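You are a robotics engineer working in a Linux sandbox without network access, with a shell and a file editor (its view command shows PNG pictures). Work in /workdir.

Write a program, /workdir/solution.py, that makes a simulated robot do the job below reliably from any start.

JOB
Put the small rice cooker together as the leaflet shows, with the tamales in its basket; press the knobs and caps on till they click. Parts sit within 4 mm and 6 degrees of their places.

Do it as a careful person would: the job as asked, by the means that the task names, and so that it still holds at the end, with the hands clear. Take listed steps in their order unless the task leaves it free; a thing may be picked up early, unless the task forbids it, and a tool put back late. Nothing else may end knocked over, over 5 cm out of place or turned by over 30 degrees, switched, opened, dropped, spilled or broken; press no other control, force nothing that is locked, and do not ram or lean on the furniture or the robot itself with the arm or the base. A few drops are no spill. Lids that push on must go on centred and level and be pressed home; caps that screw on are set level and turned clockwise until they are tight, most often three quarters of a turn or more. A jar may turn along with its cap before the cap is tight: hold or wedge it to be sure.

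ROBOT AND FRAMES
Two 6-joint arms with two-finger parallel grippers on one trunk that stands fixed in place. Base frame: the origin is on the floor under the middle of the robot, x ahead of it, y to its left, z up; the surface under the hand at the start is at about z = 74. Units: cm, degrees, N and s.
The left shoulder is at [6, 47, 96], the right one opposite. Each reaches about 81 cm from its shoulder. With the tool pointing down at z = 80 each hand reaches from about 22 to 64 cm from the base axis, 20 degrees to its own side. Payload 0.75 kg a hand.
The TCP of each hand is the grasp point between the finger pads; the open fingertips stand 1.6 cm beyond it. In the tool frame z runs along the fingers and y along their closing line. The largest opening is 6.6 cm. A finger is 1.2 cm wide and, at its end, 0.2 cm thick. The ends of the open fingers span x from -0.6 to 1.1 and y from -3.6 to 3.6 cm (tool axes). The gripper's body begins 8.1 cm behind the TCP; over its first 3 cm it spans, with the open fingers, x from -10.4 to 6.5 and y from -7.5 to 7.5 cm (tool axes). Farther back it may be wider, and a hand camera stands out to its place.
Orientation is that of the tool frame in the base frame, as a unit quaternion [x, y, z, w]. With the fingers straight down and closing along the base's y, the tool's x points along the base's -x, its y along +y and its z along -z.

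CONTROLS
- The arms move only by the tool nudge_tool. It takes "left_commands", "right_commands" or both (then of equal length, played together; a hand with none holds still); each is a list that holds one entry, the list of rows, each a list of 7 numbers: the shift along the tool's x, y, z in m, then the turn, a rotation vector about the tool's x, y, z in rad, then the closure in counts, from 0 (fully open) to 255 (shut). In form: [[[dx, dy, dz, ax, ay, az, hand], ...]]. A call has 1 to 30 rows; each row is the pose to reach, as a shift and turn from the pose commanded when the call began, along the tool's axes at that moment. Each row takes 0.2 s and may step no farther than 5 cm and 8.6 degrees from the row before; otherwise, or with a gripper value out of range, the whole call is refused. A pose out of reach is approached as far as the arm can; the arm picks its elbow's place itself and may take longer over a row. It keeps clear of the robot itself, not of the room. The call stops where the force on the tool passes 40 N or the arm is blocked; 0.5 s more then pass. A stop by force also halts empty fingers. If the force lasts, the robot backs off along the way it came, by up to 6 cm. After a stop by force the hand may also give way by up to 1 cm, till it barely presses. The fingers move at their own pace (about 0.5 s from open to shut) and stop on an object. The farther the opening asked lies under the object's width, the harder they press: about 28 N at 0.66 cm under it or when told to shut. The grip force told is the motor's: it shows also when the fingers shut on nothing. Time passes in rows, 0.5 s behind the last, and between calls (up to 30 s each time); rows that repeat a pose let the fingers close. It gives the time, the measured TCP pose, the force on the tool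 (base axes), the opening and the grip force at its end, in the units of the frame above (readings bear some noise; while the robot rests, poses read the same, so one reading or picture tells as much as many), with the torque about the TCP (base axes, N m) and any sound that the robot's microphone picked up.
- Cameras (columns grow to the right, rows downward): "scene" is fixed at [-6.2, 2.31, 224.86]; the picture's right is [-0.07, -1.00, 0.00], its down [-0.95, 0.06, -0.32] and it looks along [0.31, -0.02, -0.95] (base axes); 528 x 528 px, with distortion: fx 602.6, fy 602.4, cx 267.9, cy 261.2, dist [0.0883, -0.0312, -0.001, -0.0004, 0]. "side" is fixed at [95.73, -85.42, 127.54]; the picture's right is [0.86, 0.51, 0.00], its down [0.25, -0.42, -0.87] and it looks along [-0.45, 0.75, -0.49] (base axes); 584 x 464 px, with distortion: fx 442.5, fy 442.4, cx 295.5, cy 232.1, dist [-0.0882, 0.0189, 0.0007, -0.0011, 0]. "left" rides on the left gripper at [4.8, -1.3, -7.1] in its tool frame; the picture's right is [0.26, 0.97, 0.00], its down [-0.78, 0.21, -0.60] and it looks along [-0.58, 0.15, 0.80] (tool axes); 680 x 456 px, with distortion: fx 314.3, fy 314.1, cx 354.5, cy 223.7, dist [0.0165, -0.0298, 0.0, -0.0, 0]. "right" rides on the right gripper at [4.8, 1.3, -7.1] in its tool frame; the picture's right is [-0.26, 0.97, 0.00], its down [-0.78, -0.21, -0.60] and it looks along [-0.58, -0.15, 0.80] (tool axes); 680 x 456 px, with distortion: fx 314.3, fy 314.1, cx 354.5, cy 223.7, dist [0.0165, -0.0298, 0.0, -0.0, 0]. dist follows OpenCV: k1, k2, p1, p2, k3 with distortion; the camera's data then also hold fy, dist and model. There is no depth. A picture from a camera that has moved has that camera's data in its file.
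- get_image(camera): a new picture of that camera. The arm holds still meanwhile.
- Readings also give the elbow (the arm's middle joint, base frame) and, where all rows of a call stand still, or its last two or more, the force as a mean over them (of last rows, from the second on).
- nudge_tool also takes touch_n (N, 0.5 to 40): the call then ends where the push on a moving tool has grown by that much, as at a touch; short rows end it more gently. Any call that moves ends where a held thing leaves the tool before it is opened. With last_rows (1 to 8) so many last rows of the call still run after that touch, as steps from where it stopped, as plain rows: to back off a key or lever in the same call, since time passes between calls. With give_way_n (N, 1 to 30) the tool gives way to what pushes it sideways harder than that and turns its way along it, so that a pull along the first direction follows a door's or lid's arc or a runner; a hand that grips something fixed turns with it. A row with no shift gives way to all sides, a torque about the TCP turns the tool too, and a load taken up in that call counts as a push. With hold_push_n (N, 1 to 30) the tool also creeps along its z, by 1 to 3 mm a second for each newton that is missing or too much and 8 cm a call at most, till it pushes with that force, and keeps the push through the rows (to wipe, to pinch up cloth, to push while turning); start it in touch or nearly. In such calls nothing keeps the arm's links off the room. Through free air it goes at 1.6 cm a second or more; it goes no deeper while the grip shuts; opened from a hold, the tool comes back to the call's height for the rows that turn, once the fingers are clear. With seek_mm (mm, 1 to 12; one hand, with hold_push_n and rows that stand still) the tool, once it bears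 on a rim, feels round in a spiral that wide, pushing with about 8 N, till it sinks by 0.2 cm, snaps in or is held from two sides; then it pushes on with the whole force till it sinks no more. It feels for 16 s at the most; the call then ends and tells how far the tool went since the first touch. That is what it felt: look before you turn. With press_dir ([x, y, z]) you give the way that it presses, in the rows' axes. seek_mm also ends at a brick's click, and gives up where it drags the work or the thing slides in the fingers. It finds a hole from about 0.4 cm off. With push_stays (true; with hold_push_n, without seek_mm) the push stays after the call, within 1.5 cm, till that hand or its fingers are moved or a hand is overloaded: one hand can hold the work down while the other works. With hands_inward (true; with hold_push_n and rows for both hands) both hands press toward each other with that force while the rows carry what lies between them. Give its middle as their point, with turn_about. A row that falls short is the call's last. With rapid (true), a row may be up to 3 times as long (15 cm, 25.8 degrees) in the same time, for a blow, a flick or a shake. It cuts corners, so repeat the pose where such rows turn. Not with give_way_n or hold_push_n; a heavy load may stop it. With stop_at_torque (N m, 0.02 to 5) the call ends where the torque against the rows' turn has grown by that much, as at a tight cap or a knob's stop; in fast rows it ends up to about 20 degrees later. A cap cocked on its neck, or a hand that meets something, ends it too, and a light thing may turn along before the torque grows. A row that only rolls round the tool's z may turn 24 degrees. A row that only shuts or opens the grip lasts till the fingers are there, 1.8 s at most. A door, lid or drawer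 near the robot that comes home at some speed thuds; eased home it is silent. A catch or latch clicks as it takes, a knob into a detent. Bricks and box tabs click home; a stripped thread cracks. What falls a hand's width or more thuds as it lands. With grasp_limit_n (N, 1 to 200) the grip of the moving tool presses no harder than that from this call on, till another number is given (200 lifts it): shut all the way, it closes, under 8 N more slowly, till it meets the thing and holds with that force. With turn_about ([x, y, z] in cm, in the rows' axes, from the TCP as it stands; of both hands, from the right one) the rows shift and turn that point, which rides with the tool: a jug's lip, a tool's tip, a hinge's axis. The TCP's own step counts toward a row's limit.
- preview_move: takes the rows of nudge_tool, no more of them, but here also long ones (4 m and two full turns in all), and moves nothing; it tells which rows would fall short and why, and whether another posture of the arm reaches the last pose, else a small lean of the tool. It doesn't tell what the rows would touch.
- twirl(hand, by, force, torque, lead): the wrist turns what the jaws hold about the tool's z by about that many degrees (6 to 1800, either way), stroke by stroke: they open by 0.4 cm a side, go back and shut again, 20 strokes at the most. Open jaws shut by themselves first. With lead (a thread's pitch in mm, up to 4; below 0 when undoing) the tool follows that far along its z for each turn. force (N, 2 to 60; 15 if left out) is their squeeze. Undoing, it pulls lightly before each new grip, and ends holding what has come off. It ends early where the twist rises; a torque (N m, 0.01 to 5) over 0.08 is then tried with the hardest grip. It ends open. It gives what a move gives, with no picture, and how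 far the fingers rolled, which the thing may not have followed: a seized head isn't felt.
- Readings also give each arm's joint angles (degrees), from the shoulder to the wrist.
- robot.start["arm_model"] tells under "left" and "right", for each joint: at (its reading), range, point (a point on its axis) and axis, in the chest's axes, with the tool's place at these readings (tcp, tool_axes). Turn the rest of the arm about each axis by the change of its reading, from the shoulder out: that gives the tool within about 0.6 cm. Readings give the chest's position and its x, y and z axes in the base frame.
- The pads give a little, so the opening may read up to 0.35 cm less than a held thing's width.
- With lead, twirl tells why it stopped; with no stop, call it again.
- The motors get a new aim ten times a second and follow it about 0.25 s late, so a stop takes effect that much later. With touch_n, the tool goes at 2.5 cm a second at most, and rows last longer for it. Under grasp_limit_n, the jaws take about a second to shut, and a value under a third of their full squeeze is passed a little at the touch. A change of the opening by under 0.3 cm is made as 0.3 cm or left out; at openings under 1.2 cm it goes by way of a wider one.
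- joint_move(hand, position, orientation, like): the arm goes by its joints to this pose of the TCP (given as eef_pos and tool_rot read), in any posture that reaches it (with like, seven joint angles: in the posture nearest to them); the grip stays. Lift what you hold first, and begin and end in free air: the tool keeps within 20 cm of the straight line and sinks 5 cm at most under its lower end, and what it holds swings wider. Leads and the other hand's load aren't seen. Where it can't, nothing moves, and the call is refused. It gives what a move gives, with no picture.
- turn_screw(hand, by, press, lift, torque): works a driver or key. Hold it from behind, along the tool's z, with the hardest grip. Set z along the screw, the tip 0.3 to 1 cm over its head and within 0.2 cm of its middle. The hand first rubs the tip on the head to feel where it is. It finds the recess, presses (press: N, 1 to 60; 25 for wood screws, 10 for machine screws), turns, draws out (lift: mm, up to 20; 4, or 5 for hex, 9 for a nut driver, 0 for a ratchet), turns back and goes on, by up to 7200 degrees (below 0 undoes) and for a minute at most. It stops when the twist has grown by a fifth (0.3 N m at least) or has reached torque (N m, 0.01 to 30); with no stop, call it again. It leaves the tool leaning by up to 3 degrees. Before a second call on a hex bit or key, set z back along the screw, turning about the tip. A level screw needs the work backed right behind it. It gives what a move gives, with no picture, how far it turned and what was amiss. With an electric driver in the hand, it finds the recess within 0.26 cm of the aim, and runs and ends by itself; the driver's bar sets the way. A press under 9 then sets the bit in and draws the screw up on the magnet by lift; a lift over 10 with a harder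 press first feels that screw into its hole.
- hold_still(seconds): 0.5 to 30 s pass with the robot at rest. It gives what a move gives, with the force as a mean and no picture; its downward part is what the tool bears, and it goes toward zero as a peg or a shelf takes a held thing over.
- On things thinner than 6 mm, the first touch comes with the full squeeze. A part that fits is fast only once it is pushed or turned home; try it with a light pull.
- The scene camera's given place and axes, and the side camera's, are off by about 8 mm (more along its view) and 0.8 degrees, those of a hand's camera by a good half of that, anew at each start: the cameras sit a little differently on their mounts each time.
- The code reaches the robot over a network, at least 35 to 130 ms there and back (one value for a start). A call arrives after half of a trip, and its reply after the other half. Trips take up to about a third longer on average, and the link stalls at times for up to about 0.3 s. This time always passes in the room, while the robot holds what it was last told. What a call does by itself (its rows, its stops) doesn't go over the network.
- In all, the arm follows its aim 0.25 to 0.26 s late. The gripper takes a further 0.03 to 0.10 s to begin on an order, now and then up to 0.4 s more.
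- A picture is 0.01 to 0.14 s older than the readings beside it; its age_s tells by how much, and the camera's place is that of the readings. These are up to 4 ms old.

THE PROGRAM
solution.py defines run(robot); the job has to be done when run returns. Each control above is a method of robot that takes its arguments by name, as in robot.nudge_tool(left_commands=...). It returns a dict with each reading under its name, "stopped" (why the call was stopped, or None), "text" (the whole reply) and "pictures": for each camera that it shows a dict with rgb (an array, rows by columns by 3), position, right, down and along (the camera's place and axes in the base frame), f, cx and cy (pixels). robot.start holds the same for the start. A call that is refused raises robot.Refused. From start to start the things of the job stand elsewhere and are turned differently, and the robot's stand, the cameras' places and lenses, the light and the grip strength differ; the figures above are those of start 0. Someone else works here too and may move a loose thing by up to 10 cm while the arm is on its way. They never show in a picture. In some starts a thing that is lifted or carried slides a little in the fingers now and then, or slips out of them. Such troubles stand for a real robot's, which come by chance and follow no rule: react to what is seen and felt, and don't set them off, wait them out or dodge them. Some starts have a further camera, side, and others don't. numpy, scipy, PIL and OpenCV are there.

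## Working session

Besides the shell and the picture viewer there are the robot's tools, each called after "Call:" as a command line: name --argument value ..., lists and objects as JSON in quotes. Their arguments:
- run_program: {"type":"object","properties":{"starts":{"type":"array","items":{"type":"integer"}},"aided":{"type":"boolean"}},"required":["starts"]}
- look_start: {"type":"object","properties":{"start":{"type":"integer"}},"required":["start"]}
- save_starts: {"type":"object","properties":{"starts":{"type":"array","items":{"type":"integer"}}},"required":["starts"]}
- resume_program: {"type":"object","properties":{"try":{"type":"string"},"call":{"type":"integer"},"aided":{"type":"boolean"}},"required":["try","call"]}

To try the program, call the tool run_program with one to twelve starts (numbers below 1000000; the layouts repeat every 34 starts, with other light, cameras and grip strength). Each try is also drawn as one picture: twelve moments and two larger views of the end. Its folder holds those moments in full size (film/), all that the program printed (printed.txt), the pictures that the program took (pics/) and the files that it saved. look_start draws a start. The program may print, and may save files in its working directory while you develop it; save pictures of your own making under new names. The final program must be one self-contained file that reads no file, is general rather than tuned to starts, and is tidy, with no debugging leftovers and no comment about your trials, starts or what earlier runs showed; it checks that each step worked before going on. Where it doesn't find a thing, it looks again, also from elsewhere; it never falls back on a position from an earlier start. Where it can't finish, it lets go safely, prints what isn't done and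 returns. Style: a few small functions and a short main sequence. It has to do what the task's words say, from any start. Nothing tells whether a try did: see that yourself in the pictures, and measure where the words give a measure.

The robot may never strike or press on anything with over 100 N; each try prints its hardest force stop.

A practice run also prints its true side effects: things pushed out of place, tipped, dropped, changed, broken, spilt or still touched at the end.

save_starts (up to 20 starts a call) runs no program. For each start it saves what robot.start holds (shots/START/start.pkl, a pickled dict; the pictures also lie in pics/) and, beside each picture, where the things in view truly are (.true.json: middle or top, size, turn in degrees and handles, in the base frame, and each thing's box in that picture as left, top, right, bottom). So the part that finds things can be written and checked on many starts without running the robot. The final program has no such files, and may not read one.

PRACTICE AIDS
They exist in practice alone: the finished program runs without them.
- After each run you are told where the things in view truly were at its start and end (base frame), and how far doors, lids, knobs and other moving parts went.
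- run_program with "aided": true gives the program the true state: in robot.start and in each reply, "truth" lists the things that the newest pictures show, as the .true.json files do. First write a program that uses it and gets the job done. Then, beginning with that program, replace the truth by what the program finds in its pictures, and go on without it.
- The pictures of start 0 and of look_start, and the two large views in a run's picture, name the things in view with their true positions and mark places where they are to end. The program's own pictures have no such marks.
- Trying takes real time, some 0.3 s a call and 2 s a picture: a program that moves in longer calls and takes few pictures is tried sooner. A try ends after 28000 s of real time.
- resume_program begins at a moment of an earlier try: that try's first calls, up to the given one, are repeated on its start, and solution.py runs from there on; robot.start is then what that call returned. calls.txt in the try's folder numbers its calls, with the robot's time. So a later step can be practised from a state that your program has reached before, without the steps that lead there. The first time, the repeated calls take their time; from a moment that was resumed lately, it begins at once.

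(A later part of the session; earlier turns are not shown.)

```bash
cd /workdir; cat src/h_cell.py
```

```text
# ---------------------------------------------------------------- the robot at its table

# Spots for the left hand (mirrored for the right): x, y, z, azimuth and tilt.
REST, TUCKED = (22, 28, 106, -45, 0), (7, 19, 104, -88, 0)
TOUR = ((34, 20, 102, -45, 10), (20, 16, 102, -20, 0), (38, 6, 103, -10, 15), (45, 22, 104, -85, 15),
        (52, 42, 102, -40, 0), (36, 48, 101, -80, 10), (22, 46, 101, 0, 0))
SURE, FAIR = 0.4, 0.3


def spot(arm, x, y, z, azimuth, tilt):
    return joint_angles(inv(arm.shoulder) @ frame((x, y * arm.side, z), pointing(azimuth * arm.side, tilt)))


class Cell:
    """The two arms, the things on the table and the belief that ties them together."""

    def __init__(self, robot):
        self.robot, self.belief, self.things, self.wood = robot, Belief(), [], None
        self.arms = [Arm(robot, self.belief, name) for name in ("left", "right")]
        self.overhead = self.belief.doubt(Node(camera_pose(robot.start["pictures"]["scene"])), spread(1, 0.8))
        self.random = np.random.default_rng(0)

    def named(self, name):
        return [thing for thing in self.things if thing.name == name]

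    def others(self, thing):
        return [other for other in self.things if other is not thing]

    def partner(self, arm):
        return self.arms[arm is self.arms[0]]

    def clearance(self, arm, q):
        """For stacks of joint angles: how far the arm and its load keep from everything."""
        centres, radii = arm.balls(q, arm.opening)
        if arm.held:
            skin = arm.held.shape.edges[arm.held.shape.edges[:, 9] < 1][::2]
            points = apply(arm.pose_at(q) @ inv(arm.tool.pose) @ arm.held.pose, skin[:, :3])
            centres, radii = np.concatenate([centres, points], 1), np.r_[radii, skin[:, 9]]
        partner, sizes = self.partner(arm).balls(self.partner(arm).q, WIDEST)
        apart = np.linalg.norm(centres[:, :, None] - partner[sizes > 1.5], axis=3) - sizes[sizes > 1.5] - radii[:, None]
        return np.minimum(gaps(centres, radii, self.others(arm.held)), apart.min((1, 2)) - 3)

    def travel(self, arm, goal):
        """Takes the arm to these joint angles, round whatever is in the way."""
        if not np.isfinite(goal).all():
            raise Trouble(f"the {arm.name} arm cannot reach there")
        if np.abs(goal - arm.q).max() > 2:
            way = route(arm, goal, functools.partial(self.clearance, arm))
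            if way is None:
                raise Trouble(f"the {arm.name} arm has no clear way")
            for stop in way:
                arm.go([stop])

    def withdraw(self, arm):
        self.travel(arm, spot(arm, *REST))

    def picture(self, arm=None):
        name = arm.name if arm else "scene"
        return self.robot.get_image(camera=name)["pictures"][name]

    def align(self, arm, pictures):
        """Fits the camera's mount to the fingers, which stand out dark and sharp in the mean of its pictures."""
        mean = np.float32(np.mean([picture["rgb"] for picture in pictures], 0))
        view = View({**pictures[0], "rgb": mean}, arm.camera)
        fingers = Thing("fingers", np.eye(4), arm.tool, finger_edges(arm.opening))
        points, _, normals, _ = view.outline(fingers, [])
        shifts = np.array(list(itertools.product(np.arange(-1.2, 1.21, 0.1), np.arange(-1.2, 1.21, 0.1), np.arange(-1.8, 1.81, 0.1))))
        pixels = view.project(points - (shifts @ arm.tool.pose[:3, :3].T)[:, None])
        steps = np.abs(sample(mean, pixels + 3 * normals) - sample(mean, pixels - 3 * normals)).sum((1, 2))
        arm.camera.local = shifted(arm.camera.local, shifts[steps.argmax()])
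        for _ in range(4):
            self.belief.fit([view], [fingers], [], (4, 2))

    def view(self, arm=None, picture=None):
        """A picture, a new one if none is given, from a hand or from overhead, less the arms."""
        view = View(picture or self.picture(arm), arm.camera if arm else self.overhead)
        for seen in self.arms:
            if seen is arm:
                view.free = view.without([apply(arm.tool.pose, hull) for hull in finger_hulls(arm.opening)], 5)
            else:
                view.cover(*seen.balls(seen.q, seen.opening))
        return view

    def register(self, view):
        """Corrects the arm's model from one picture of known things, however far off it still is."""
        belief, things, before, outcomes = self.belief, self.things, self.belief.save(), []
        belief.follow([view])
        amounts = {thing: view.outline(thing, things)[3].sum() for thing in things if thing.name in BIG}
        seen = sorted((thing for thing in amounts if amounts[thing] > 30), key=lambda thing: -amounts[thing])
        for first in range(len(seen)):
            for thing in seen[first:] + seen[:first]:
                belief.lock(view, thing, things)
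            belief.fit([view], seen, things, (10, 6, 3, 2))
            shares, sizes = np.array([view.support(thing, things) for thing in seen]).T
            outcomes.append((shares @ sizes / (sizes.sum() + 8), belief.save()))
            belief.restore(before)
            if outcomes[-1][0] > 0.55:
                break
        share, state = max(outcomes, key=lambda outcome: outcome[0], default=(0, before))
        belief.restore(state if share > 0.42 else before)
        belief.follow([view])
        return share > 0.42

    def discover(self, name, views, least, slack=0.3, **where):
        """Adds the thing to the known ones if the views show it."""
        thing, score = find(name, views, self.things, **where)
        note("find", name, round(score, 2))  # DBG
        if score > least:
            self.things.append(thing)
            self.put(thing, thing.pose, slack)
        return score > least

    def put(self, thing, pose, slack=0.3):
        """Takes the thing to rest on the table in about this pose; a small one that seems level is level."""
        tilt = looseness(thing.name)[0] / 2
        if tilt > 1.9 and pose[2, 2] > np.cos(np.radians(4.5)):
            pose, tilt = upright(pose[:3, 3], heading(pose[:3, 0])), 0.5
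        thing.parent, thing.local = None, pose
        self.attach(thing, None, spread((slack, slack, 0.2), (tilt, tilt, 3)))

    def survey(self):
        """Calibrates the arms against the big parts on a tour of the table, and finds everything in its pictures."""
        belief, shots = self.belief, []
        for arm in self.arms:
            arm.go([spot(arm, *REST)])
            arm.go([spot(arm, *TUCKED)])
        overhead = self.view()
        for name in BIG:
            self.discover(name, [overhead], SURE, 5)
        belief.fit([overhead], self.things, self.things, (3, 2))
        for arm in self.arms:
            tour = []
            for place in (REST, *TOUR, REST):
                arm.go([spot(arm, *place)])
                tour += [(arm.q, self.picture(arm))] if place in TOUR else []
            self.align(arm, [picture for _, picture in tour])
            now = arm.q
            for q, picture in tour:
                arm.stand(q)
                view = self.view(arm, picture)
                shots.append((arm, q, view, self.register(view)))
            arm.stand(now)
        for name in BIG:
            if not self.named(name):
                self.discover(name, [view for *_, view, good in shots if good], SURE)
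        for arm, q, view, _ in shots:
            now = arm.q
            arm.stand(q)
            self.register(view)
            arm.stand(now)
        belief.fit([overhead], self.things, self.things, (3, 2))
        views = [overhead] + [view for *_, view, _ in shots]
        self.discover("leaflet", views, FAIR, area=((64, -36), (86, 50)), everywhere=True)
        for name in (*KINDS, "tamale", "tamale"):
            if name == "tamale" or name != "leaflet" and not self.named(name):
                self.discover(name, views, SURE if name in FIXTURES else FAIR)
        masks = [view.without([apply(t.pose, hull) for t in self.things for hull in t.shape.hulls()], 2) for view in views]
        self.wood = colour_maps(views, masks, ((-0.1, 0, -0.05), (0.6, 0.12, 0.15)), table_grid(1), [0])

    def track(self, views, thing, node, tries=1):
        """Fits the thing in the views, from several starts within the node's doubt. Tells how well it fits."""
        belief, before, outcomes = self.belief, self.belief.save(), []
        for attempt in range(tries):
            if attempt:
                slot = belief.slots[node]
                node.correct(self.random.multivariate_normal(np.zeros(6), belief.cov[slot, slot]))
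            if attempt != 1:
                for view in views:
                    belief.lock(view, thing, self.things)
            belief.fit(views, [thing], self.things, (12, 7, 4, 2.5))
            outcomes.append((max(agreement([view], thing, self.things) for view in views), belief.save()))
            belief.restore(before)
            if outcomes[-1][0] > 0.5:
                break
        share, state = max(outcomes, key=lambda outcome: outcome[0])
        belief.restore(state if share > FAIR else before)
        belief.follow(views)
        return share

    def refresh(self, views):
        """Fits everything that the views show near where it is believed to be."""
        for thing in self.things:
            if thing.parent is None:
                self.belief.doubt(thing, spread((0.03, 0.03, 0.005), (0.02, 0.02, 0.1 * (KINDS[thing.name].period > 0))), 1)
        self.belief.follow(views)
        seen = [thing for thing in self.things
                if thing.name != "leaflet" and max(view.support(thing, self.things, 4)[0] for view in views) > SURE]
        self.belief.fit(views, seen, self.things, (6, 3, 2))

    def attach(self, thing, parent, deviations):
        """From now on the thing moves with this node."""
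        thing.local = inv(parent.pose) @ thing.pose if parent else thing.pose
        thing.parent = parent
        self.belief.doubt(thing, deviations * ([1] * 5 + [KINDS[thing.name].period > 0]) + 1e-3)

    def search(self, thing):
        """Finds a thing that is not where it was, from more and more places."""
        last, views = thing.pose[:3, 3], []
        self.things.remove(thing)
        stops = sorted(itertools.product(self.arms, TOUR), key=lambda stop: np.linalg.norm(
            apply(stop[0].pose_at(spot(stop[0], *stop[1])), (-10, 0, 25))[:2] - last[:2]))
        try:
            for count, (arm, place) in enumerate(stops, 1):
                self.withdraw(self.partner(arm))
                self.travel(arm, spot(arm, *place))
                views.append(self.view(arm))
                self.refresh(views[-1:])
                if count in (2, 4, 8, len(stops)):
                    area = (np.maximum(last[:2] - 14, WHOLE_TABLE[0]), last[:2] + 14) if count < 8 else WHOLE_TABLE
                    found, score = find(thing.name, views, self.things, area)
                    note("search", thing.name, count, round(score, 2))  # DBG
                    if score > (SURE if count < 8 else FAIR):
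                        return self.put(thing, found.pose)
        finally:
            self.things.append(thing)
        raise Trouble(f"the {thing.name} is nowhere to be seen")

    def rests(self, part):
        """Poses in which the part can be put down on a level, free place for a new grasp; its own place first."""
        kind, others, grid = KINDS[part.name], self.others(part), table_grid(1)
        wood = self.wood[..., 0] / (self.wood[..., 1] + 1e-6)
        disc = cv2.getStructuringElement(cv2.MORPH_ELLIPSE, (2 * int(kind.length + 2) + 1,) * 2)
        bare, mat = (cv2.erode(np.uint8(zone & (self.wood[..., 1] > 0.005)), disc) > 0 for zone in (wood > 0.45, wood < 0.25))
        grid[..., 2] = TABLE + 0.4 * mat
        places = grid[::3, ::3][((bare | mat) & (grid[..., 0] > 31 + kind.length / 2))[::3, ::3]]
        rim = turn(EZ, ROUND) @ EX * kind.length + EZ * 4
        places = places[gaps(places[:, None] + np.vstack([rim, 4 * EZ]), 1.0, others) > 2]
        places = list(places[np.argsort(np.linalg.norm(places[:, :2] - (35, 0), axis=1))][:40])
        if part.parent is None and part.pose[2, 2] > 0.99:
            places.insert(0, part.pose[:3, 3])
        return [upright(place, yaw) for place in places for yaw in range(0, 360, 40 if kind.period else 60)]
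```

```bash
cd /workdir; cat src/i_job.py; cat dev/m1.py dev/dbg.py dev/rec.py build.py
```

```text
# ---------------------------------------------------------------- the job

# A part, the one that bears it, its place on that and its turn against the body; the height over that place
# where it has to find its way in, the height where it is clear of everything, and whether it clicks.
Step = namedtuple("Step", "name base offset yaw entry clear click")
STEPS = (
    Step("timer knob", "body", (-2.6, -12.9, 4.04), 0, 0.86, 0.9, True),
    Step("button cap", "body", (2.6, -12.9, 4.04), 0, 0.86, 0.9, True),
    Step("pot", "body", (0, 0, 3.95), 0, 7.5, 7.6, False),
    Step("basket", "pot", (0, 0, 8.66), 0, 0.74, 0.8, False),
    Step("tamale", "basket", (0, 4.26, 1.0), 0, 0.0, 0.5, False),
    Step("tamale", "basket", (0, -4.26, 1.0), 0, 0.0, 0.5, False),
    Step("tamale", "basket", (0, 0, 1.0), 0, 0.0, 0.5, False),
    Step("inner lid", "basket", (0, 0, 4.28), 0, 0.72, 0.8, False),
    Step("outer lid", "inner lid", (0, 0, 0.2), 0, 2.0, 4.2, False),
    Step("float valve", "outer lid", (-5.5, 0, 1.18), 0, 1.22, 1.3, False),
    Step("vent cap", "outer lid", (5.5, 0, 2.4), 0, 1.2, 1.2, True),
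    Step("lid knob", "inner lid", (0, 0, 4.2), 0, 1.0, 1.0, True),
    Step("paddle holder", "body", (9.3, -8.4, 3.95), 0, 4.45, 4.5, False),
    Step("drip cup", "body", (-9.3, -8.4, 5.22), 0, 3.18, 3.2, False),
    Step("paddle", "paddle holder", (0, 0, 0.3), 47.9, 5.8, 5.8, False),
)
HOVER = 2.4


def seat(cell, step):
    """Where the part belongs, going by where the part that bears it now is."""
    base, body = cell.named(step.base)[0], cell.named("body")[0]
    axes = body.pose[:3, :3]
    if step.base in ("basket", "outer lid"):
        axes = axes @ turn(EZ, wrap(heading((inv(body.pose) @ base.pose)[:3, 0]), KINDS[step.base].period))
    return frame(base.pose[:3, 3], axes) @ upright(step.offset, step.yaw)


def variants(step):
    """The poses, relative to the seat, in which the part may be let go, and how little each is liked."""
    turns = [upright((0, 0, 0), yaw) for yaw in range(0, 360, KINDS[step.name].period or 10)]
    if step.name != "tamale":
        return [(shifted(pose, 0.4 * EZ * (step.name == "pot")), 0.0) for pose in turns]
    return [(frame((0, 0, drop + 0.011 * abs(lean)), turn(EX, lean)) @ pose, abs(lean) / 12 + drop)
            for pose in turns for lean in range(-21, 22, 7) for drop in (0.15, 0.6)]


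def misfit(part, goal):
    """The part's offset from the goal, its tilt and its turn against it."""
    local, period = inv(goal) @ part.pose, KINDS[part.name].period
    return local[:3, 3], angle(local[:3, 2], EZ), wrap(heading(local[:3, 0]), period) if period else 0.0


def tool_goal(arm, target, rise=0.0):
    """The tool pose that brings the held part, as it now sits in the fingers, over the target."""
    part, target = arm.held, shifted(target, rise * EZ)
    held = inv(arm.tool.pose) @ part.pose
    if not KINDS[part.name].period:
        target = target @ upright((0, 0, 0), heading((arm.grasp @ held)[:3, 0]))
    return target @ inv(held)


def pick(cell, part, move, lift):
    """Takes the part up, after seeing that it is still where it was."""
    arm, hold = move.arm, HOLDS[part.name]
    cell.withdraw(cell.partner(arm))
    for room in (3.0, 2.0, 1.4, hold.room):
        opening = min(hold.width + max(room, hold.room), WIDEST)
        if gaps(*arm.balls(arm.solve(part.pose @ move.grasp), opening), cell.things, 0) > 0.3:
            break
    arm.set_fingers(opening)
    cell.travel(arm, arm.solve(part.pose @ move.grasp @ frame(-BACK_OFF * EZ)))
    for _ in range(2):
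        view = cell.view(arm)
        share = cell.track([view], part, part, 2)
        check("pick", cell, part, share, [view])  # DBG
        if share < FAIR:
            raise Trouble(f"the {part.name} is not where it was")
        cell.refresh([view])
        for _ in range(2):
            if np.linalg.norm(arm.lag(part.pose @ move.grasp)) > 0.22:
                arm.move(part.pose @ move.grasp)
    arm.set_fingers(0, grasp_limit_n=5 if part.name == "tamale" else 200)
    note("grip", arm.opening, arm.reading("finger_force"), arm.lag(part.pose @ move.grasp))  # DBG
    if not -0.55 < arm.opening - hold.width < 0.3 or arm.opening < hold.width / 2:
        raise Trouble(f"the fingers missed the {part.name}")
    aside = apply(inv(arm.tool.pose) @ part.pose @ move.grasp, PAD)[1]
    arm.pinch.local, arm.held, arm.grasp, arm.clicked = frame(PAD), part, move.grasp, False
    cell.attach(part, arm.pinch, spread(0.02, 0.1))
    part.local = shifted(part.local, -aside * EY)
    cell.belief.doubt(arm.pinch, spread(0.1, 1.5 if part.name in (*BIG, "tamale", "paddle") else 0.7))
    arm.move(shifted(arm.tool.pose, lift * EZ))
    examine(cell, arm, [cell.view(arm)])


def examine(cell, arm, views):
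    """Sees how the part sits in the fingers, allowing for more and more of a slide."""
    part, best = arm.held, (-1, None)
    before = cell.belief.save()
    for scale, tries in ((1, 2), (4, 5)):
        cell.belief.doubt(arm.pinch, scale * spread((0.1, 0.03, 0.1), 1.2 if part.name in BIG else (0.4, 1, 0.4)), 1)
        share = cell.track(views, part, arm.pinch, tries) - 0.015 * scale
        best = max(best, (share, cell.belief.save()), key=lambda option: option[0])
        cell.belief.restore(before)
        if share > SURE:
            break
    cell.belief.restore(best[1])
    cell.refresh(views)
    check("held", cell, part, best[0], views)  # DBG
    if best[0] < 0.2 or not holding(arm):
        raise Trouble(f"the {part.name} has slipped")


def holding(arm):
    return arm.held is not None and arm.opening > HOLDS[arm.held.name].width / 2


def watch(cell, arm):
    """Takes a hand to where its camera sees the whole cooker."""
    x, y, _ = cell.named("body")[0].pose[:3, 3]
    cell.travel(arm, spot(arm, x - 13, y * arm.side + 22, 105, -62, 30))


def lower(cell, step, arm, variant, eyes):
    """Lines the held part up from above, always ending on the way down, and tries whether it goes in."""
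    part, body = arm.held, cell.named("body")[0]

    def goal(rise):
        return tool_goal(arm, seat(cell, step) @ variant, rise)

    entry = max(step.entry - variant[2, 3], 0)
    for rise in (step.clear + 1.2, entry + 0.55):
        views = [cell.view(eye) for eye in eyes]
        cell.belief.doubt(body, spread((0.05, 0.05, 0.01), (0.02, 0.02, 0.1)), 1)
        share = cell.track(views, body, body, 2)
        examine(cell, arm, views)
        check("over", cell, part, share, views, step)  # DBG
        arm.move(goal(rise), 0.3)
    if np.linalg.norm(arm.lag(goal(0))[:2]) > 0.1:
        arm.move(goal(entry + 0.2), 0.3)
    check("entry", cell, part, 0, [], step)  # DBG
    probe = goal(max(entry - 0.6, -0.1))
    arm.move(probe, 0.2)
    check("probe %.2f" % arm.lag(probe)[2], cell, part, 0, [], step)  # DBG
    if arm.lag(probe)[2] > 0.3 and entry and not step.click:
        return False
    if entry > 0.6:
        arm.move(goal(0), 0.3)
        check("down", cell, part, 0, [], step)  # DBG
    if step.click:
        for force in (8, 16, 24, 31):
            if not arm.clicked:
                arm.push(force)
                check("push %d %s" % (force, arm.reading("contact_force")), cell, part, 0, [], step)  # DBG
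        arm.push(0)
        return arm.clicked
    return arm.lag(goal(0))[2] < 0.45


def place(cell, step, arm, variant):
    """Puts the held part in its seat and lets go of it."""
    part, body, eyes = arm.held, cell.named("body")[0], [arm]
    cell.travel(arm, arm.solve(tool_goal(arm, seat(cell, step) @ variant, step.clear + HOVER)))
    if step.name in (*BIG, "tamale", "paddle"):
        watch(cell, cell.partner(arm))
        eyes.append(cell.partner(arm))
    for _ in range(5):
        if lower(cell, step, arm, variant, eyes):
            break
        arm.move(tool_goal(arm, seat(cell, step) @ variant, step.clear + HOVER))
    else:
        raise Trouble(f"the {part.name} does not go in")
    let_go(arm)
    part.parent, part.local = None, seat(cell, step) @ upright((0, 0, 0), heading(variant[:3, 0]))
    cell.attach(part, body, spread((0.2, 0.2, 0.15), (1.5, 1.5, 2.5) if step.name != "pot" else 0.7))
    cell.belief.doubt(body, spread((0.1, 0.1, 0.01), (0.02, 0.02, 0.3)), 1)
    views = [cell.view(eye) for eye in eyes]
    cell.refresh(views)
    share = cell.track(views, part, part, 4)
    check("placed", cell, part, share, views, step)  # DBG
    if share < FAIR and not step.click:
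        raise Trouble(f"the {part.name} is not to be seen in its place")


def let_go(arm):
    hold, arm.held = HOLDS[arm.held.name], None
    arm.set_fingers(hold.width + hold.room)
    arm.move(arm.tool.pose @ frame(-BACK_OFF * EZ))


def set_down(cell, arm, target):
    """Puts the held part on the table."""
    part = arm.held
    cell.travel(arm, arm.solve(tool_goal(arm, target, HOVER)))
    examine(cell, arm, [cell.view(arm)])
    arm.move(tool_goal(arm, target, 0.8))
    arm.move(tool_goal(arm, target, -0.15), 0.2)
    let_go(arm)
    cell.put(part, target)


def recover(cell, part):
    """After trouble: frees the hands and finds out where the part is."""
    for arm in cell.arms:
        if holding(arm):
            others = cell.others(part)
            grasp = inv(part.pose) @ arm.tool.pose
            rest = min(cell.rests(part), key=lambda rest: grasp_costs(arm, part.name, rest, grasp[None], HOVER, others)[0])
            arm.move(shifted(arm.tool.pose, 2 * EZ))
            return set_down(cell, arm, rest)
        if arm.held:
            arm.held = None
            cell.put(part, upright((*part.pose[:2, 3], TABLE)))
        if arm.grip > 250:
            arm.set_fingers(HOLDS[part.name].width + HOLDS[part.name].room)
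        if cell.clearance(arm, arm.q[None])[0] < 1.5:
            arm.move(arm.tool.pose @ frame(-BACK_OFF * EZ))
    cell.search(part)


def seated(cell, step, part):
    offset, tilt, yaw = misfit(part, seat(cell, step))
    return np.linalg.norm(offset[:2]) < 0.33 and abs(offset[2]) < 0.45 and max(tilt, abs(yaw)) < 4.5


def next_move(cell, step, part):
    goal = seat(cell, step)
    lift = step.clear + 1 if part.parent else 4.5 if part.name == "paddle" else 2.0
    return plan(cell.arms, part, lift, [(goal @ pose, cost) for pose, cost in variants(step)], step.clear + HOVER,
                cell.others(part), cell.rests(part)), lift


def fit_part(cell, step, part):
    """Brings the part to its seat, in as many moves and attempts as it takes."""
    for _ in range(6):
        move, lift = next_move(cell, step, part)
        variant = inv(seat(cell, step)) @ move.target
        note("plan", step.name, move.arm.name, round(move.cost, 2), move.final, "tilt", angle(move.grasp[:3, 2], -EZ).round(), "lean", angle(variant[:3, 2], EZ).round(), variant[2, 3].round(1))  # DBG
        try:
            pick(cell, part, move, lift)
            if not move.final:
                set_down(cell, move.arm, move.target)
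                continue
            place(cell, step, move.arm, variant)
            if step.click or seated(cell, step, part):
                return
            note("NOT SEATED")  # DBG
        except Trouble as trouble:
            note("TROUBLE", trouble)  # DBG
            recover(cell, part)
    raise Trouble(f"the {part.name} could not be put in its place")
def report(cell):
    for arm in cell.arms: watch(cell,arm)
    for v in [cell.view(a) for a in cell.arms]+[cell.view()]: pass
def run(robot):
    r=Rec(robot); STATE['robot']=r
    try:
        if RESUME: cell,first=restore(RESUME,r)
        else: cell=Cell(r); cell.survey(); first=0; checkpoint(cell,'0',0)
        for i,step in list(enumerate(STEPS))[first:]:
            parts=[t for t in cell.named(step.name) if t.parent is None]
            part=parts[0]
            fit_part(cell,step,part); checkpoint(cell,str(i+1),i+1)
        report(cell); print('ALL DONE')
    except Exception: traceback.print_exc(file=__import__('sys').stdout)
    r.save(); print('\n'*2500)
RESUME=None
NAMES={'small cooker body':'body','small inner pot':'pot','steamer basket':'basket','rice paddle':'paddle'}
STATE={'robot':None,'n':0,'truth':[]}
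def note(*a):
    r=STATE['robot']; print('[%d]'%(len(r.log)-1+STATE.get('base',0) if r else 0),*a)
def dbg_draw(view,things,focus):
    im=view.rgb[:,:,::-1].copy(); im[view.free==0]=im[view.free==0]//4*3+np.uint8([40,0,0])
    for t in things:
        _,px,n,w=view.outline(t,things)
        for p,ww in zip(px,w): cv2.circle(im,tuple(np.int32(p*16)),12,(255,0,255) if t is focus else (0,255,255),-1,cv2.LINE_AA,4)
    return im[::-1,::-1]
def true_of(thing):
    L=STATE['robot'].log; c=apply(thing.pose,(0,0,KINDS[thing.name].height/2 if thing.name!='inner lid' else 2.6))
    for n,k,o,t in L[::-1]:
        m=[x for x in o.get('truth') or [] if NAMES.get(x['name'],x['name'])==thing.name]
        if m:
            x=min(m,key=lambda x:np.linalg.norm(c-x['centre'])); p=np.array(x['centre'])
            if thing.name=='body': p=p+turn(EZ,x['yaw'])@[.15,2.7,0]
            return p,c,x
    return None,c,None
def check(tag,cell,part,share,views,step=None):
    p,c,x=true_of(part); s=''
    if step:
        o,t,y=misfit(part,seat(cell,step)); s+=' off %s t%.1f y%.1f'%(o,t,y)
    if p is not None and views:
        ref=cell.named(step.base if step else 'body')[0]; pb,cb,xb=true_of(ref)
        if pb is not None: s+=' | err %s T%.0f'%((c-cb)-(p-pb),x['tilt'])+(' z%.1f'%(x['foot_top_z'][0]-xb['foot_top_z'][0]) if step else '')
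    if part.parent and part.parent is not cell.named('body')[0]:
        w=twist_between(frame(PAD),part.parent.local); s+=' hand %s %s'%(w[:3],np.degrees(w[3:]).round(1))
    note(tag,part.name,'%.2f'%share,s)
    if views:
        STATE['n']=len(STATE['robot'].log)-1+STATE.get('base',0)
        cv2.imwrite('d%03d_%s.jpg'%(STATE['n'],tag),np.hstack([dbg_draw(v,cell.things,part) for v in views if v.rgb.shape[0]==456]))
def checkpoint(cell,name,extra=None):
    r=cell.robot; cell.robot=None; keep=[a.reply for a in cell.arms]
    for a in cell.arms: a.robot=None; a.reply={k:v for k,v in a.reply.items() if k!='pictures'}
    import io
    class P(pickle.Pickler):
        def persistent_id(s,o):
            if isinstance(o,type) and o.__name__ in('Cell','Arm','Joints','Node','Thing','Belief'): return ('c',o.__name__)
            if isinstance(o,Shape): return ('s',[k for k,v in SHAPES.items() if v is o][0])
    with open('ck_%s.pkl'%name,'wb') as f: P(f).dump((cell,len(r.log)-1+STATE.get('base',0),extra))
    cell.robot=r
    for a in cell.arms: a.robot=r
    note('checkpoint',name,'t=%.0f'%max(a.reply['t'] for a in cell.arms))
def restore(path,robot):
    class U(pickle.Unpickler):
        def persistent_load(s,i): return globals()[i[1]] if i[0]=='c' else SHAPES[i[1]]
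    cell,STATE['base'],extra=U(open(path,'rb')).load(); cell.robot=robot
    for a in cell.arms: a.robot=robot
    return cell,extra
import pickle, time, traceback
np.set_printoptions(precision=2,suppress=True,linewidth=200)
class Rec:
    def __init__(s,robot):
        s.r=robot; s.start=robot.start; s.Refused=robot.Refused; s.log=[('start',{},robot.start,None)]; s.tag=None
    def __getattr__(s,name):
        def f(**k):
            o=getattr(s.r,name)(**k); s.log.append((name,k,dict(o),s.tag)); return o
        return f
    def save(s):
        for n,k,o,t in s.log:
            if n!='start' and o.get('pictures'):
                o['pictures']={c:{**p,'rgb':cv2.imencode('.png',p['rgb'])[1]} for c,p in o['pictures'].items()}
        pickle.dump(s.log,open('log.pkl','wb'))
def load_log(path):
    log=pickle.load(open(path,'rb'))
    for n,k,o,t in log:
        if n!='start' and o.get('pictures'):
            for p in o['pictures'].values(): p['rgb']=cv2.imdecode(p['rgb'],1)
    return log
"""build.py [extra dev files...] -> solution.py ; with -m writes dev/sol.py (module for offline use)"""
import sys,glob
args=sys.argv[1:]; out='/workdir/solution.py'
if args and args[0]=='-m': out='/workdir/dev/sol.py'; args=args[1:]
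files=sorted(glob.glob('/workdir/src/*.py'))+['/workdir/dev/'+a for a in args]
open(out,'w').write('\n\n'.join(open(f).read().rstrip('\n')+'\n' for f in files))
```

View /workdir/start0/pics/000_side.png

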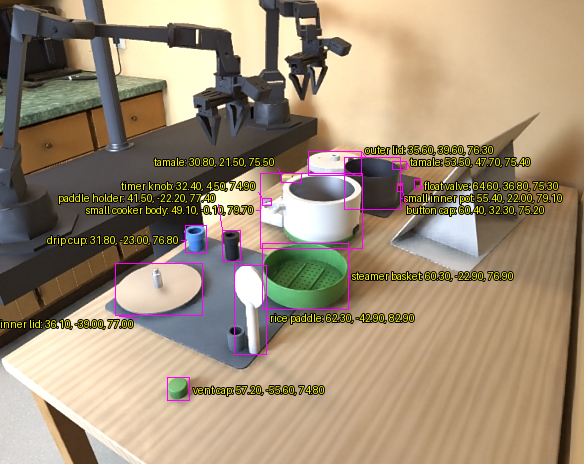

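```bash
cd /workdir; cat dev/off.py dev/lg.sh dev/q2.py dev/q3.py dev/p3.py dev/p4.py dev/k5.py truths.py; ls runs
```

```text
"""offline helpers"""
from sol import *
from mont import mont
import glob,sys
NAMES={'small cooker body':'body','small inner pot':'pot','steamer basket':'basket','rice paddle':'paddle'}
def truth_things(tr):
    out=[]
    for t in tr:
        n=NAMES.get(t['name'],t['name']); R=turn(EZ,t['yaw']); p=np.array(t['centre'])-EZ*t['size'][2]/2
        if t['tilt']==0: p[2]=t['foot_top_z'][0]
        if n=='body': p=p+R@[.15,2.7,0]
        th=Thing(n,frame(p,R)); th.tilt=t['tilt']; th.raw=t; out.append(th)
    return out
def all_truth(log):
    T={}
    for n,k,o,t in log:
        for x in o.get('truth') or []:
            if not any(y['name']==x['name'] and np.linalg.norm(np.subtract(x['centre'],y['centre']))<1 for y in T.values()): T[len(T)]=x
    return truth_things(T.values())
def draw(view,things,others=None,s=1):
    im=view.rgb[:,:,::-1].copy(); im[view.free==0]=im[view.free==0]//2+np.uint8([40,0,0])
    im=cv2.resize(im,None,fx=s,fy=s,interpolation=cv2.INTER_CUBIC)
    for t in things:
        _,px,n,w=view.outline(t,things if others is None else others)
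        for p,ww in zip(px,w): cv2.circle(im,tuple(np.int32(((p+.5)*s-.5)*16)),10*s+4,(255,0,255) if ww==1 else (0,255,255),-1,cv2.LINE_AA,4)
    return im
class Stub:
    def __init__(s,log): s.start=log[0][2]
def shots(log,tags=('tour',)):
    out=[]
    for n,k,o,t in log:
        if n=='nudge_tool': last=o
        if n=='get_image' and t in tags:
            h=k['camera']; s=1 if h=='left' else -1
            q=joint_angles(inv(frame((6,47*s,96)))@frame(last[h+'_eef_pos'],Rotation.from_quat(last[h+'_tool_rot']).as_matrix()))
            out.append((h,q,last[h+'_opening'],o['pictures'][h]))
    return out
class Replay:
    def __init__(s,log): s.start=log[0][2]; s.all=log; s.i=0; s.log=log[:1]
    def __getattr__(s,name):
        def f(**k):
            s.i+=1; assert s.all[s.i][0]==name,(s.i,name); s.log=s.all[:s.i+1]; return s.all[s.i][2]
        return f
def pictures(log):
    """index, hand, q, opening, picture, truth"""
    out=[]
    for i,(n,k,o,t) in enumerate(log):
        if n!='get_image': last=o
        elif k['camera']!='scene':
            h=k['camera']; s=1 if h=='left' else -1
            qs={g:joint_angles(inv(frame(np.add(log[0][2]['chest position'],(6,47*(1 if g=='left' else -1),0))))@frame(last[g+'_eef_pos'],Rotation.from_quat(last[g+'_tool_rot']).as_matrix())) for g in('left','right')}
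            out.append((i,h,qs,last,o['pictures'][h],o.get('truth')))
    return out
def refcell(run):
    log=load_log('/workdir/runs/%s/log.pkl'%run); ref=Cell(Stub(log))
    for a,(o,b,c) in zip(ref.arms,pickle.load(open('/workdir/runs/%s/ref.pkl'%run,'rb'))):
        a.joints.offsets,a.base.local,a.camera.local=o,b,c
        for n in (a.joints,a.base,a.camera): ref.belief.doubt(n,np.ones(6)*1e-4)
    return ref,{p[0]:p for p in pictures(log)}
def refview(ref,p):
    i,h,qs,last,pic,tr=p
    for a in ref.arms: a.reply=last; a.stand(qs[a.name]); a.tool.local=np.eye(4); ref.belief.doubt(a.tool,spread(0.04,0.1))
    ref.things=truth_things([x for x in tr if NAMES.get(x['name'],x['name']) in SHAPES])
    return ref.view(ref.arms[h=='right'],pic)
#!/bin/bash
# lg.sh run from to
grep -v '^$' runs/$1/printed.txt | awk -v a=$2 -v b=$3 '{n=substr($1,2,length($1)-2)+0; if(n>=a&&n<=b)print}' | sed -E 's/ +/ /g; s/\[ /[/g; s/ \]/]/g' | cut -c1-${4:-170}
import sys,pickle,numpy as np
log=pickle.load(open('/workdir/runs/%s/log.pkl'%sys.argv[1],'rb')); h=sys.argv[2]
for i in range(int(sys.argv[4]),int(sys.argv[5])):
    n,k,o,t=log[i]
    tr=[x for x in o.get('truth') or [] if x['name'] in sys.argv[3].split(',')]
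    print(i,n[:5],[(x['centre'],x['yaw'],x['tilt']) for x in tr],o.get('heard') or '',o.get(h+'_eef_pos'),o.get(h+'_contact_force'),o.get(h+'_opening'),o.get(h+'_finger_force'))
import sys,pickle,re,numpy as np
for run in sys.argv[1:]:
    log=pickle.load(open('/workdir/runs/%s/log.pkl'%run,'rb')); hand=None; line=''
    for l in open('/workdir/runs/%s/printed.txt'%run):
        m=re.match(r'\[(\d+)\] plan .* (left|right) ',l)
        if m: hand=m[2]
        m=re.match(r'\[(\d+)\] (entry|probe|down|push \d+|placed).*?(timer knob|button cap|vent cap|lid knob).*off \[(.*?)\] t([\d.]+)',l)
        if m:
            o=log[int(m[1])][2]; off=np.array(m[4].split(),float); tr=[x for x in o['truth'] if x['name']==m[3]]
            if m[2]=='entry':
                h=re.search(r'hand \[(.*?)\]',l)[1].split(); print(line); line='%s %s %s slid%s T%s'%(run[4:],m[1],m[3][:6],h[2],tr[0]['tilt'] if tr else '?'); continue
            if m[2]=='placed': line+=' ||(%.2f %.2f %.2f)'%tuple(off); continue
            line+=' |%s(%.2f %.2f %.2f) F%.0f%s'%(m[2][:2] if m[2][1]!='u' else '',*off,o[hand+'_contact_force'][2],' SNAP' if o.get('heard') else '')
    print(line)
"""offline: plans and routes on the true layouts, with an ideal arm"""
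from p1 import *
import sol
sol.note=lambda *a:None
def ideal(i):
    c=Cell(R); c.things=things_of(i)
    for t in c.things:
        if t.tilt>45:
            st=stances(t.name)[1]; t.local=upright((*t.raw['centre'][:2],t.raw['foot_top_z'][0]),0)@st.pose
    c.things.append(Thing('leaflet',frame((max(67,c.named('body')[0].pose[0,3]+18),22,74),turn(EY,28.6))))
    c.wood=np.ones(table_grid(1).shape[:2]+(2,),np.float32)
    for a in c.arms:
        a.joints.read=spot(a,*REST); a.reply=dict(a.reply)
        def go(path,pace=1,a=a): a.joints.read=path[-1]; a.n=getattr(a,'n',0)+1
        a.go=go
    return c
def sim(i):
    c=ideal(i); out=[]; t0=time.time()
    for step in STEPS:
        ps=[t for t in c.named(step.name) if t.parent is None]
        if not ps:
            out.append(step.name+'?'); c.things.append(Thing(step.name,seat(c,step))); continue
        part=ps[0]; s=step.name[:2]+step.name[-1]+':'
        try:
          for k in range(3):
            goal=seat(c,step); lift=4.5 if part.name=='paddle' else 2
            m=plan(c.arms,part,lift,[(goal@p,x) for p,x in variants(step)],step.clear+HOVER,c.others(part),c.rests(part)); a=m.arm
            s+='%s%.1f'%(a.name[0].upper(),m.cost)+('' if m.final else '>')
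            c.withdraw(c.partner(a)); a.reply[a.name+'_opening']=min(6.59,HOLDS[part.name].width+HOLDS[part.name].room)
            c.travel(a,a.solve(part.pose@m.grasp@frame(-BACK_OFF*EZ))); a.move(part.pose@m.grasp)
            a.held,a.grasp=part,m.grasp; c.attach(part,a.pinch,spread(.1,1)); a.move(shifted(a.tool.pose,lift*EZ))
            c.travel(a,a.solve(tool_goal(a,m.target,step.clear+HOVER if m.final else 2)))
            if m.final:
                try: watch(c,c.partner(a))
                except Trouble: s+='(nowatch)'
            a.move(tool_goal(a,m.target)); a.held=None; c.attach(part,c.named('body')[0] if m.final else None,spread(.1,1)); a.move(a.tool.pose@frame(-BACK_OFF*EZ))
            if m.final: break
        except Trouble as e:
            s+=' FAIL(%s)'%e
            for a in c.arms: a.held=None; a.joints.read=spot(a,*REST)
        part.parent,part.local=None,seat(c,step); c.attach(part,c.named('body')[0],spread(.1,1)); out.append(s)
    print(i,' '.join(out),'moves',sum(a.n for a in c.arms),'%.0fs'%(time.time()-t0),flush=True)
if __name__=='__main__':
    for i in sys.argv[1:]: sim(int(i))
from p3 import *
def why(i,name,k=0):
    c=ideal(i); done=[]
    for step in STEPS:
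        if step.name==name: break
        p=[t for t in c.named(step.name) if t.parent is None]
        if not p: c.things.append(Thing(step.name,seat(c,step))); continue
        p=p[0]; p.local=seat(c,step); c.attach(p,c.named('body')[0],spread(.1,1))
    part=c.named(name)[k]; G,_=grasps(name); print(i,name,part.pose[:3,3],'tilt',part.tilt,'yaw',part.raw['yaw'],part.raw['size'])
    for a in c.arms:
        T=part.pose@G; ok=np.isfinite(strain(a.solve(T))+strain(a.solve(shifted(T,2*EZ))))&(T[:,2,2]<-.2)
        if not ok.any(): print('  ',a.name,'no IK'); continue
        cen,r=a.balls(a.solve(T[ok]),HOLDS[name].width+HOLDS[name].room); r-=.2*(r<.3); fl=min(lowest(name,part.pose),74.4)
        g=np.array([gaps(cen,r,[],fl)]+[gaps(cen,r,[t],0) for t in c.things]); b=g.min(0).argmax()
        print('  ',a.name,ok.sum(),'best',g[:,b].min().round(2),(['room']+[t.name for t in c.things])[g[:,b].argmin()],'az',heading(T[ok][b,:3,2]).round(),'tilt',angle(T[ok][b,:3,2],-EZ).round(),'direct',np.isfinite(grasp_costs(a,name,part.pose,G,2,c.others(part))).sum())
for a in [(2,'tamale'),(7,'float valve'),(7,'vent cap'),(15,'paddle'),(32,'paddle'),(20,'button cap'),(25,'float valve'),(28,'vent cap')]: why(*a)
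import sys; sys.path.insert(0,'/workdir/dev')
from off import *
rows=[]
for run in sorted(glob.glob('/workdir/runs/012*')):
    log=pickle.load(open(run+'/log.pkl','rb'))
    for h,s in(('left',1),('right',-1)):
        sh=frame(np.add(log[0][2]['chest position'],(6,47*s,0)))
        pose=lambda o: frame(o[h+'_eef_pos'],Rotation.from_quat(o[h+'_tool_rot']).as_matrix())
        cmd=pose(log[0][2]); qprev=joint_angles(inv(sh)@cmd); seg=0
        for i,(n,k,o,t) in enumerate(log):
            if n!='nudge_tool' or h+'_commands' not in k: continue
            R=np.array(k[h+'_commands'][0]); r=R[-1]; c0=cmd
            cmd=cmd@frame(100*r[:3],Rotation.from_rotvec(r[3:6]).as_matrix())
            q=joint_angles(inv(sh)@pose(o))
            if o['stopped']: cmd=pose(o); seg+=1; qprev=q; continue
            qc=joint_angles(inv(sh)@cmd); qc0=joint_angles(inv(sh)@c0)
            *J,tool=links(q); F=np.array(o[h+'_contact_force']); M=np.array(o[h+'_torque'])
            tau=np.array([(j[:3,:3]@a)@(M+np.cross(tool[:3,3]-j[:3,3],F)/100) for j,a in zip(J,JOINT_AXES)])
            rows.append(np.r_[int(run.split('start')[1]),s,seg,i,q,qc-q,tau,q-qprev,qc-qc0,F,o[h+'_finger_force']]); qprev=q
D=np.array(rows); np.save('/tmp/k5.npy',D); print(D.shape)
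import matplotlib; matplotlib.use('Agg'); import matplotlib.pyplot as plt
f,ax=plt.subplots(3,6,figsize=(18,10)); m=(D[:,2]==0)
for j in range(6):
    ax[0,j].scatter(D[m,16+j],D[m,10+j],s=4,c=D[m,0]*2+D[m,1],cmap='tab20'); ax[0,j].set_title('cmd-q vs tau %d'%j)
    ax[1,j].scatter(np.clip(D[m,22+j],-1,1),D[m,16+j],s=4,c=D[m,0]*2+D[m,1],cmap='tab20'); ax[1,j].set_title('tau vs dq')
    ax[2,j].scatter(D[m,3],D[m,10+j]+np.degrees(D[m,16+j]/STIFFNESS[j]),s=4,c=D[m,0]*2+D[m,1],cmap='tab20'); ax[2,j].set_title('resid vs call')
plt.tight_layout(); plt.savefig('/workdir/v/a.png',dpi=85)
import json,glob
def load(i):
    T={}
    for c in ['scene','left','right','side']:
        try: d=json.load(open(f'shots/{i}/pics/000_{c}.true.json'))
        except: continue
        for t in d['things']:
            key=(t['name'],tuple(t['centre']))
            T[key]=t
    return list(T.values())
if __name__=='__main__':
    import collections
    by=collections.defaultdict(list)
    for i in range(34):
        for t in load(i): by[t['name']].append((i,t))
    import numpy as np
    for n,l in by.items():
        print(n,len(l),set(tuple(t['size']) for i,t in l), set(k for i,t in l for k in t))
        print('   ',' '.join(f"{i}:({t['centre'][0]:.0f},{t['centre'][1]:.0f}|{t['yaw']:.0f}{'|t%d'%t['tilt'] if t['tilt'] else ''})" for i,t in l))
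        print('   z',sorted(set(t['foot_top_z'][0] for i,t in l)))
003_start14
004_start0
005_start0
006_start0
006_start1
006_start3
007_start34
008_start36
008_start40
008_start44
008_start48
008_start59
008_start61
008_start66
008_start68
009_start0
010_start0
011_start0
012_start0
012_start1
012_start18
012_start5
012_start8
012_start9
```

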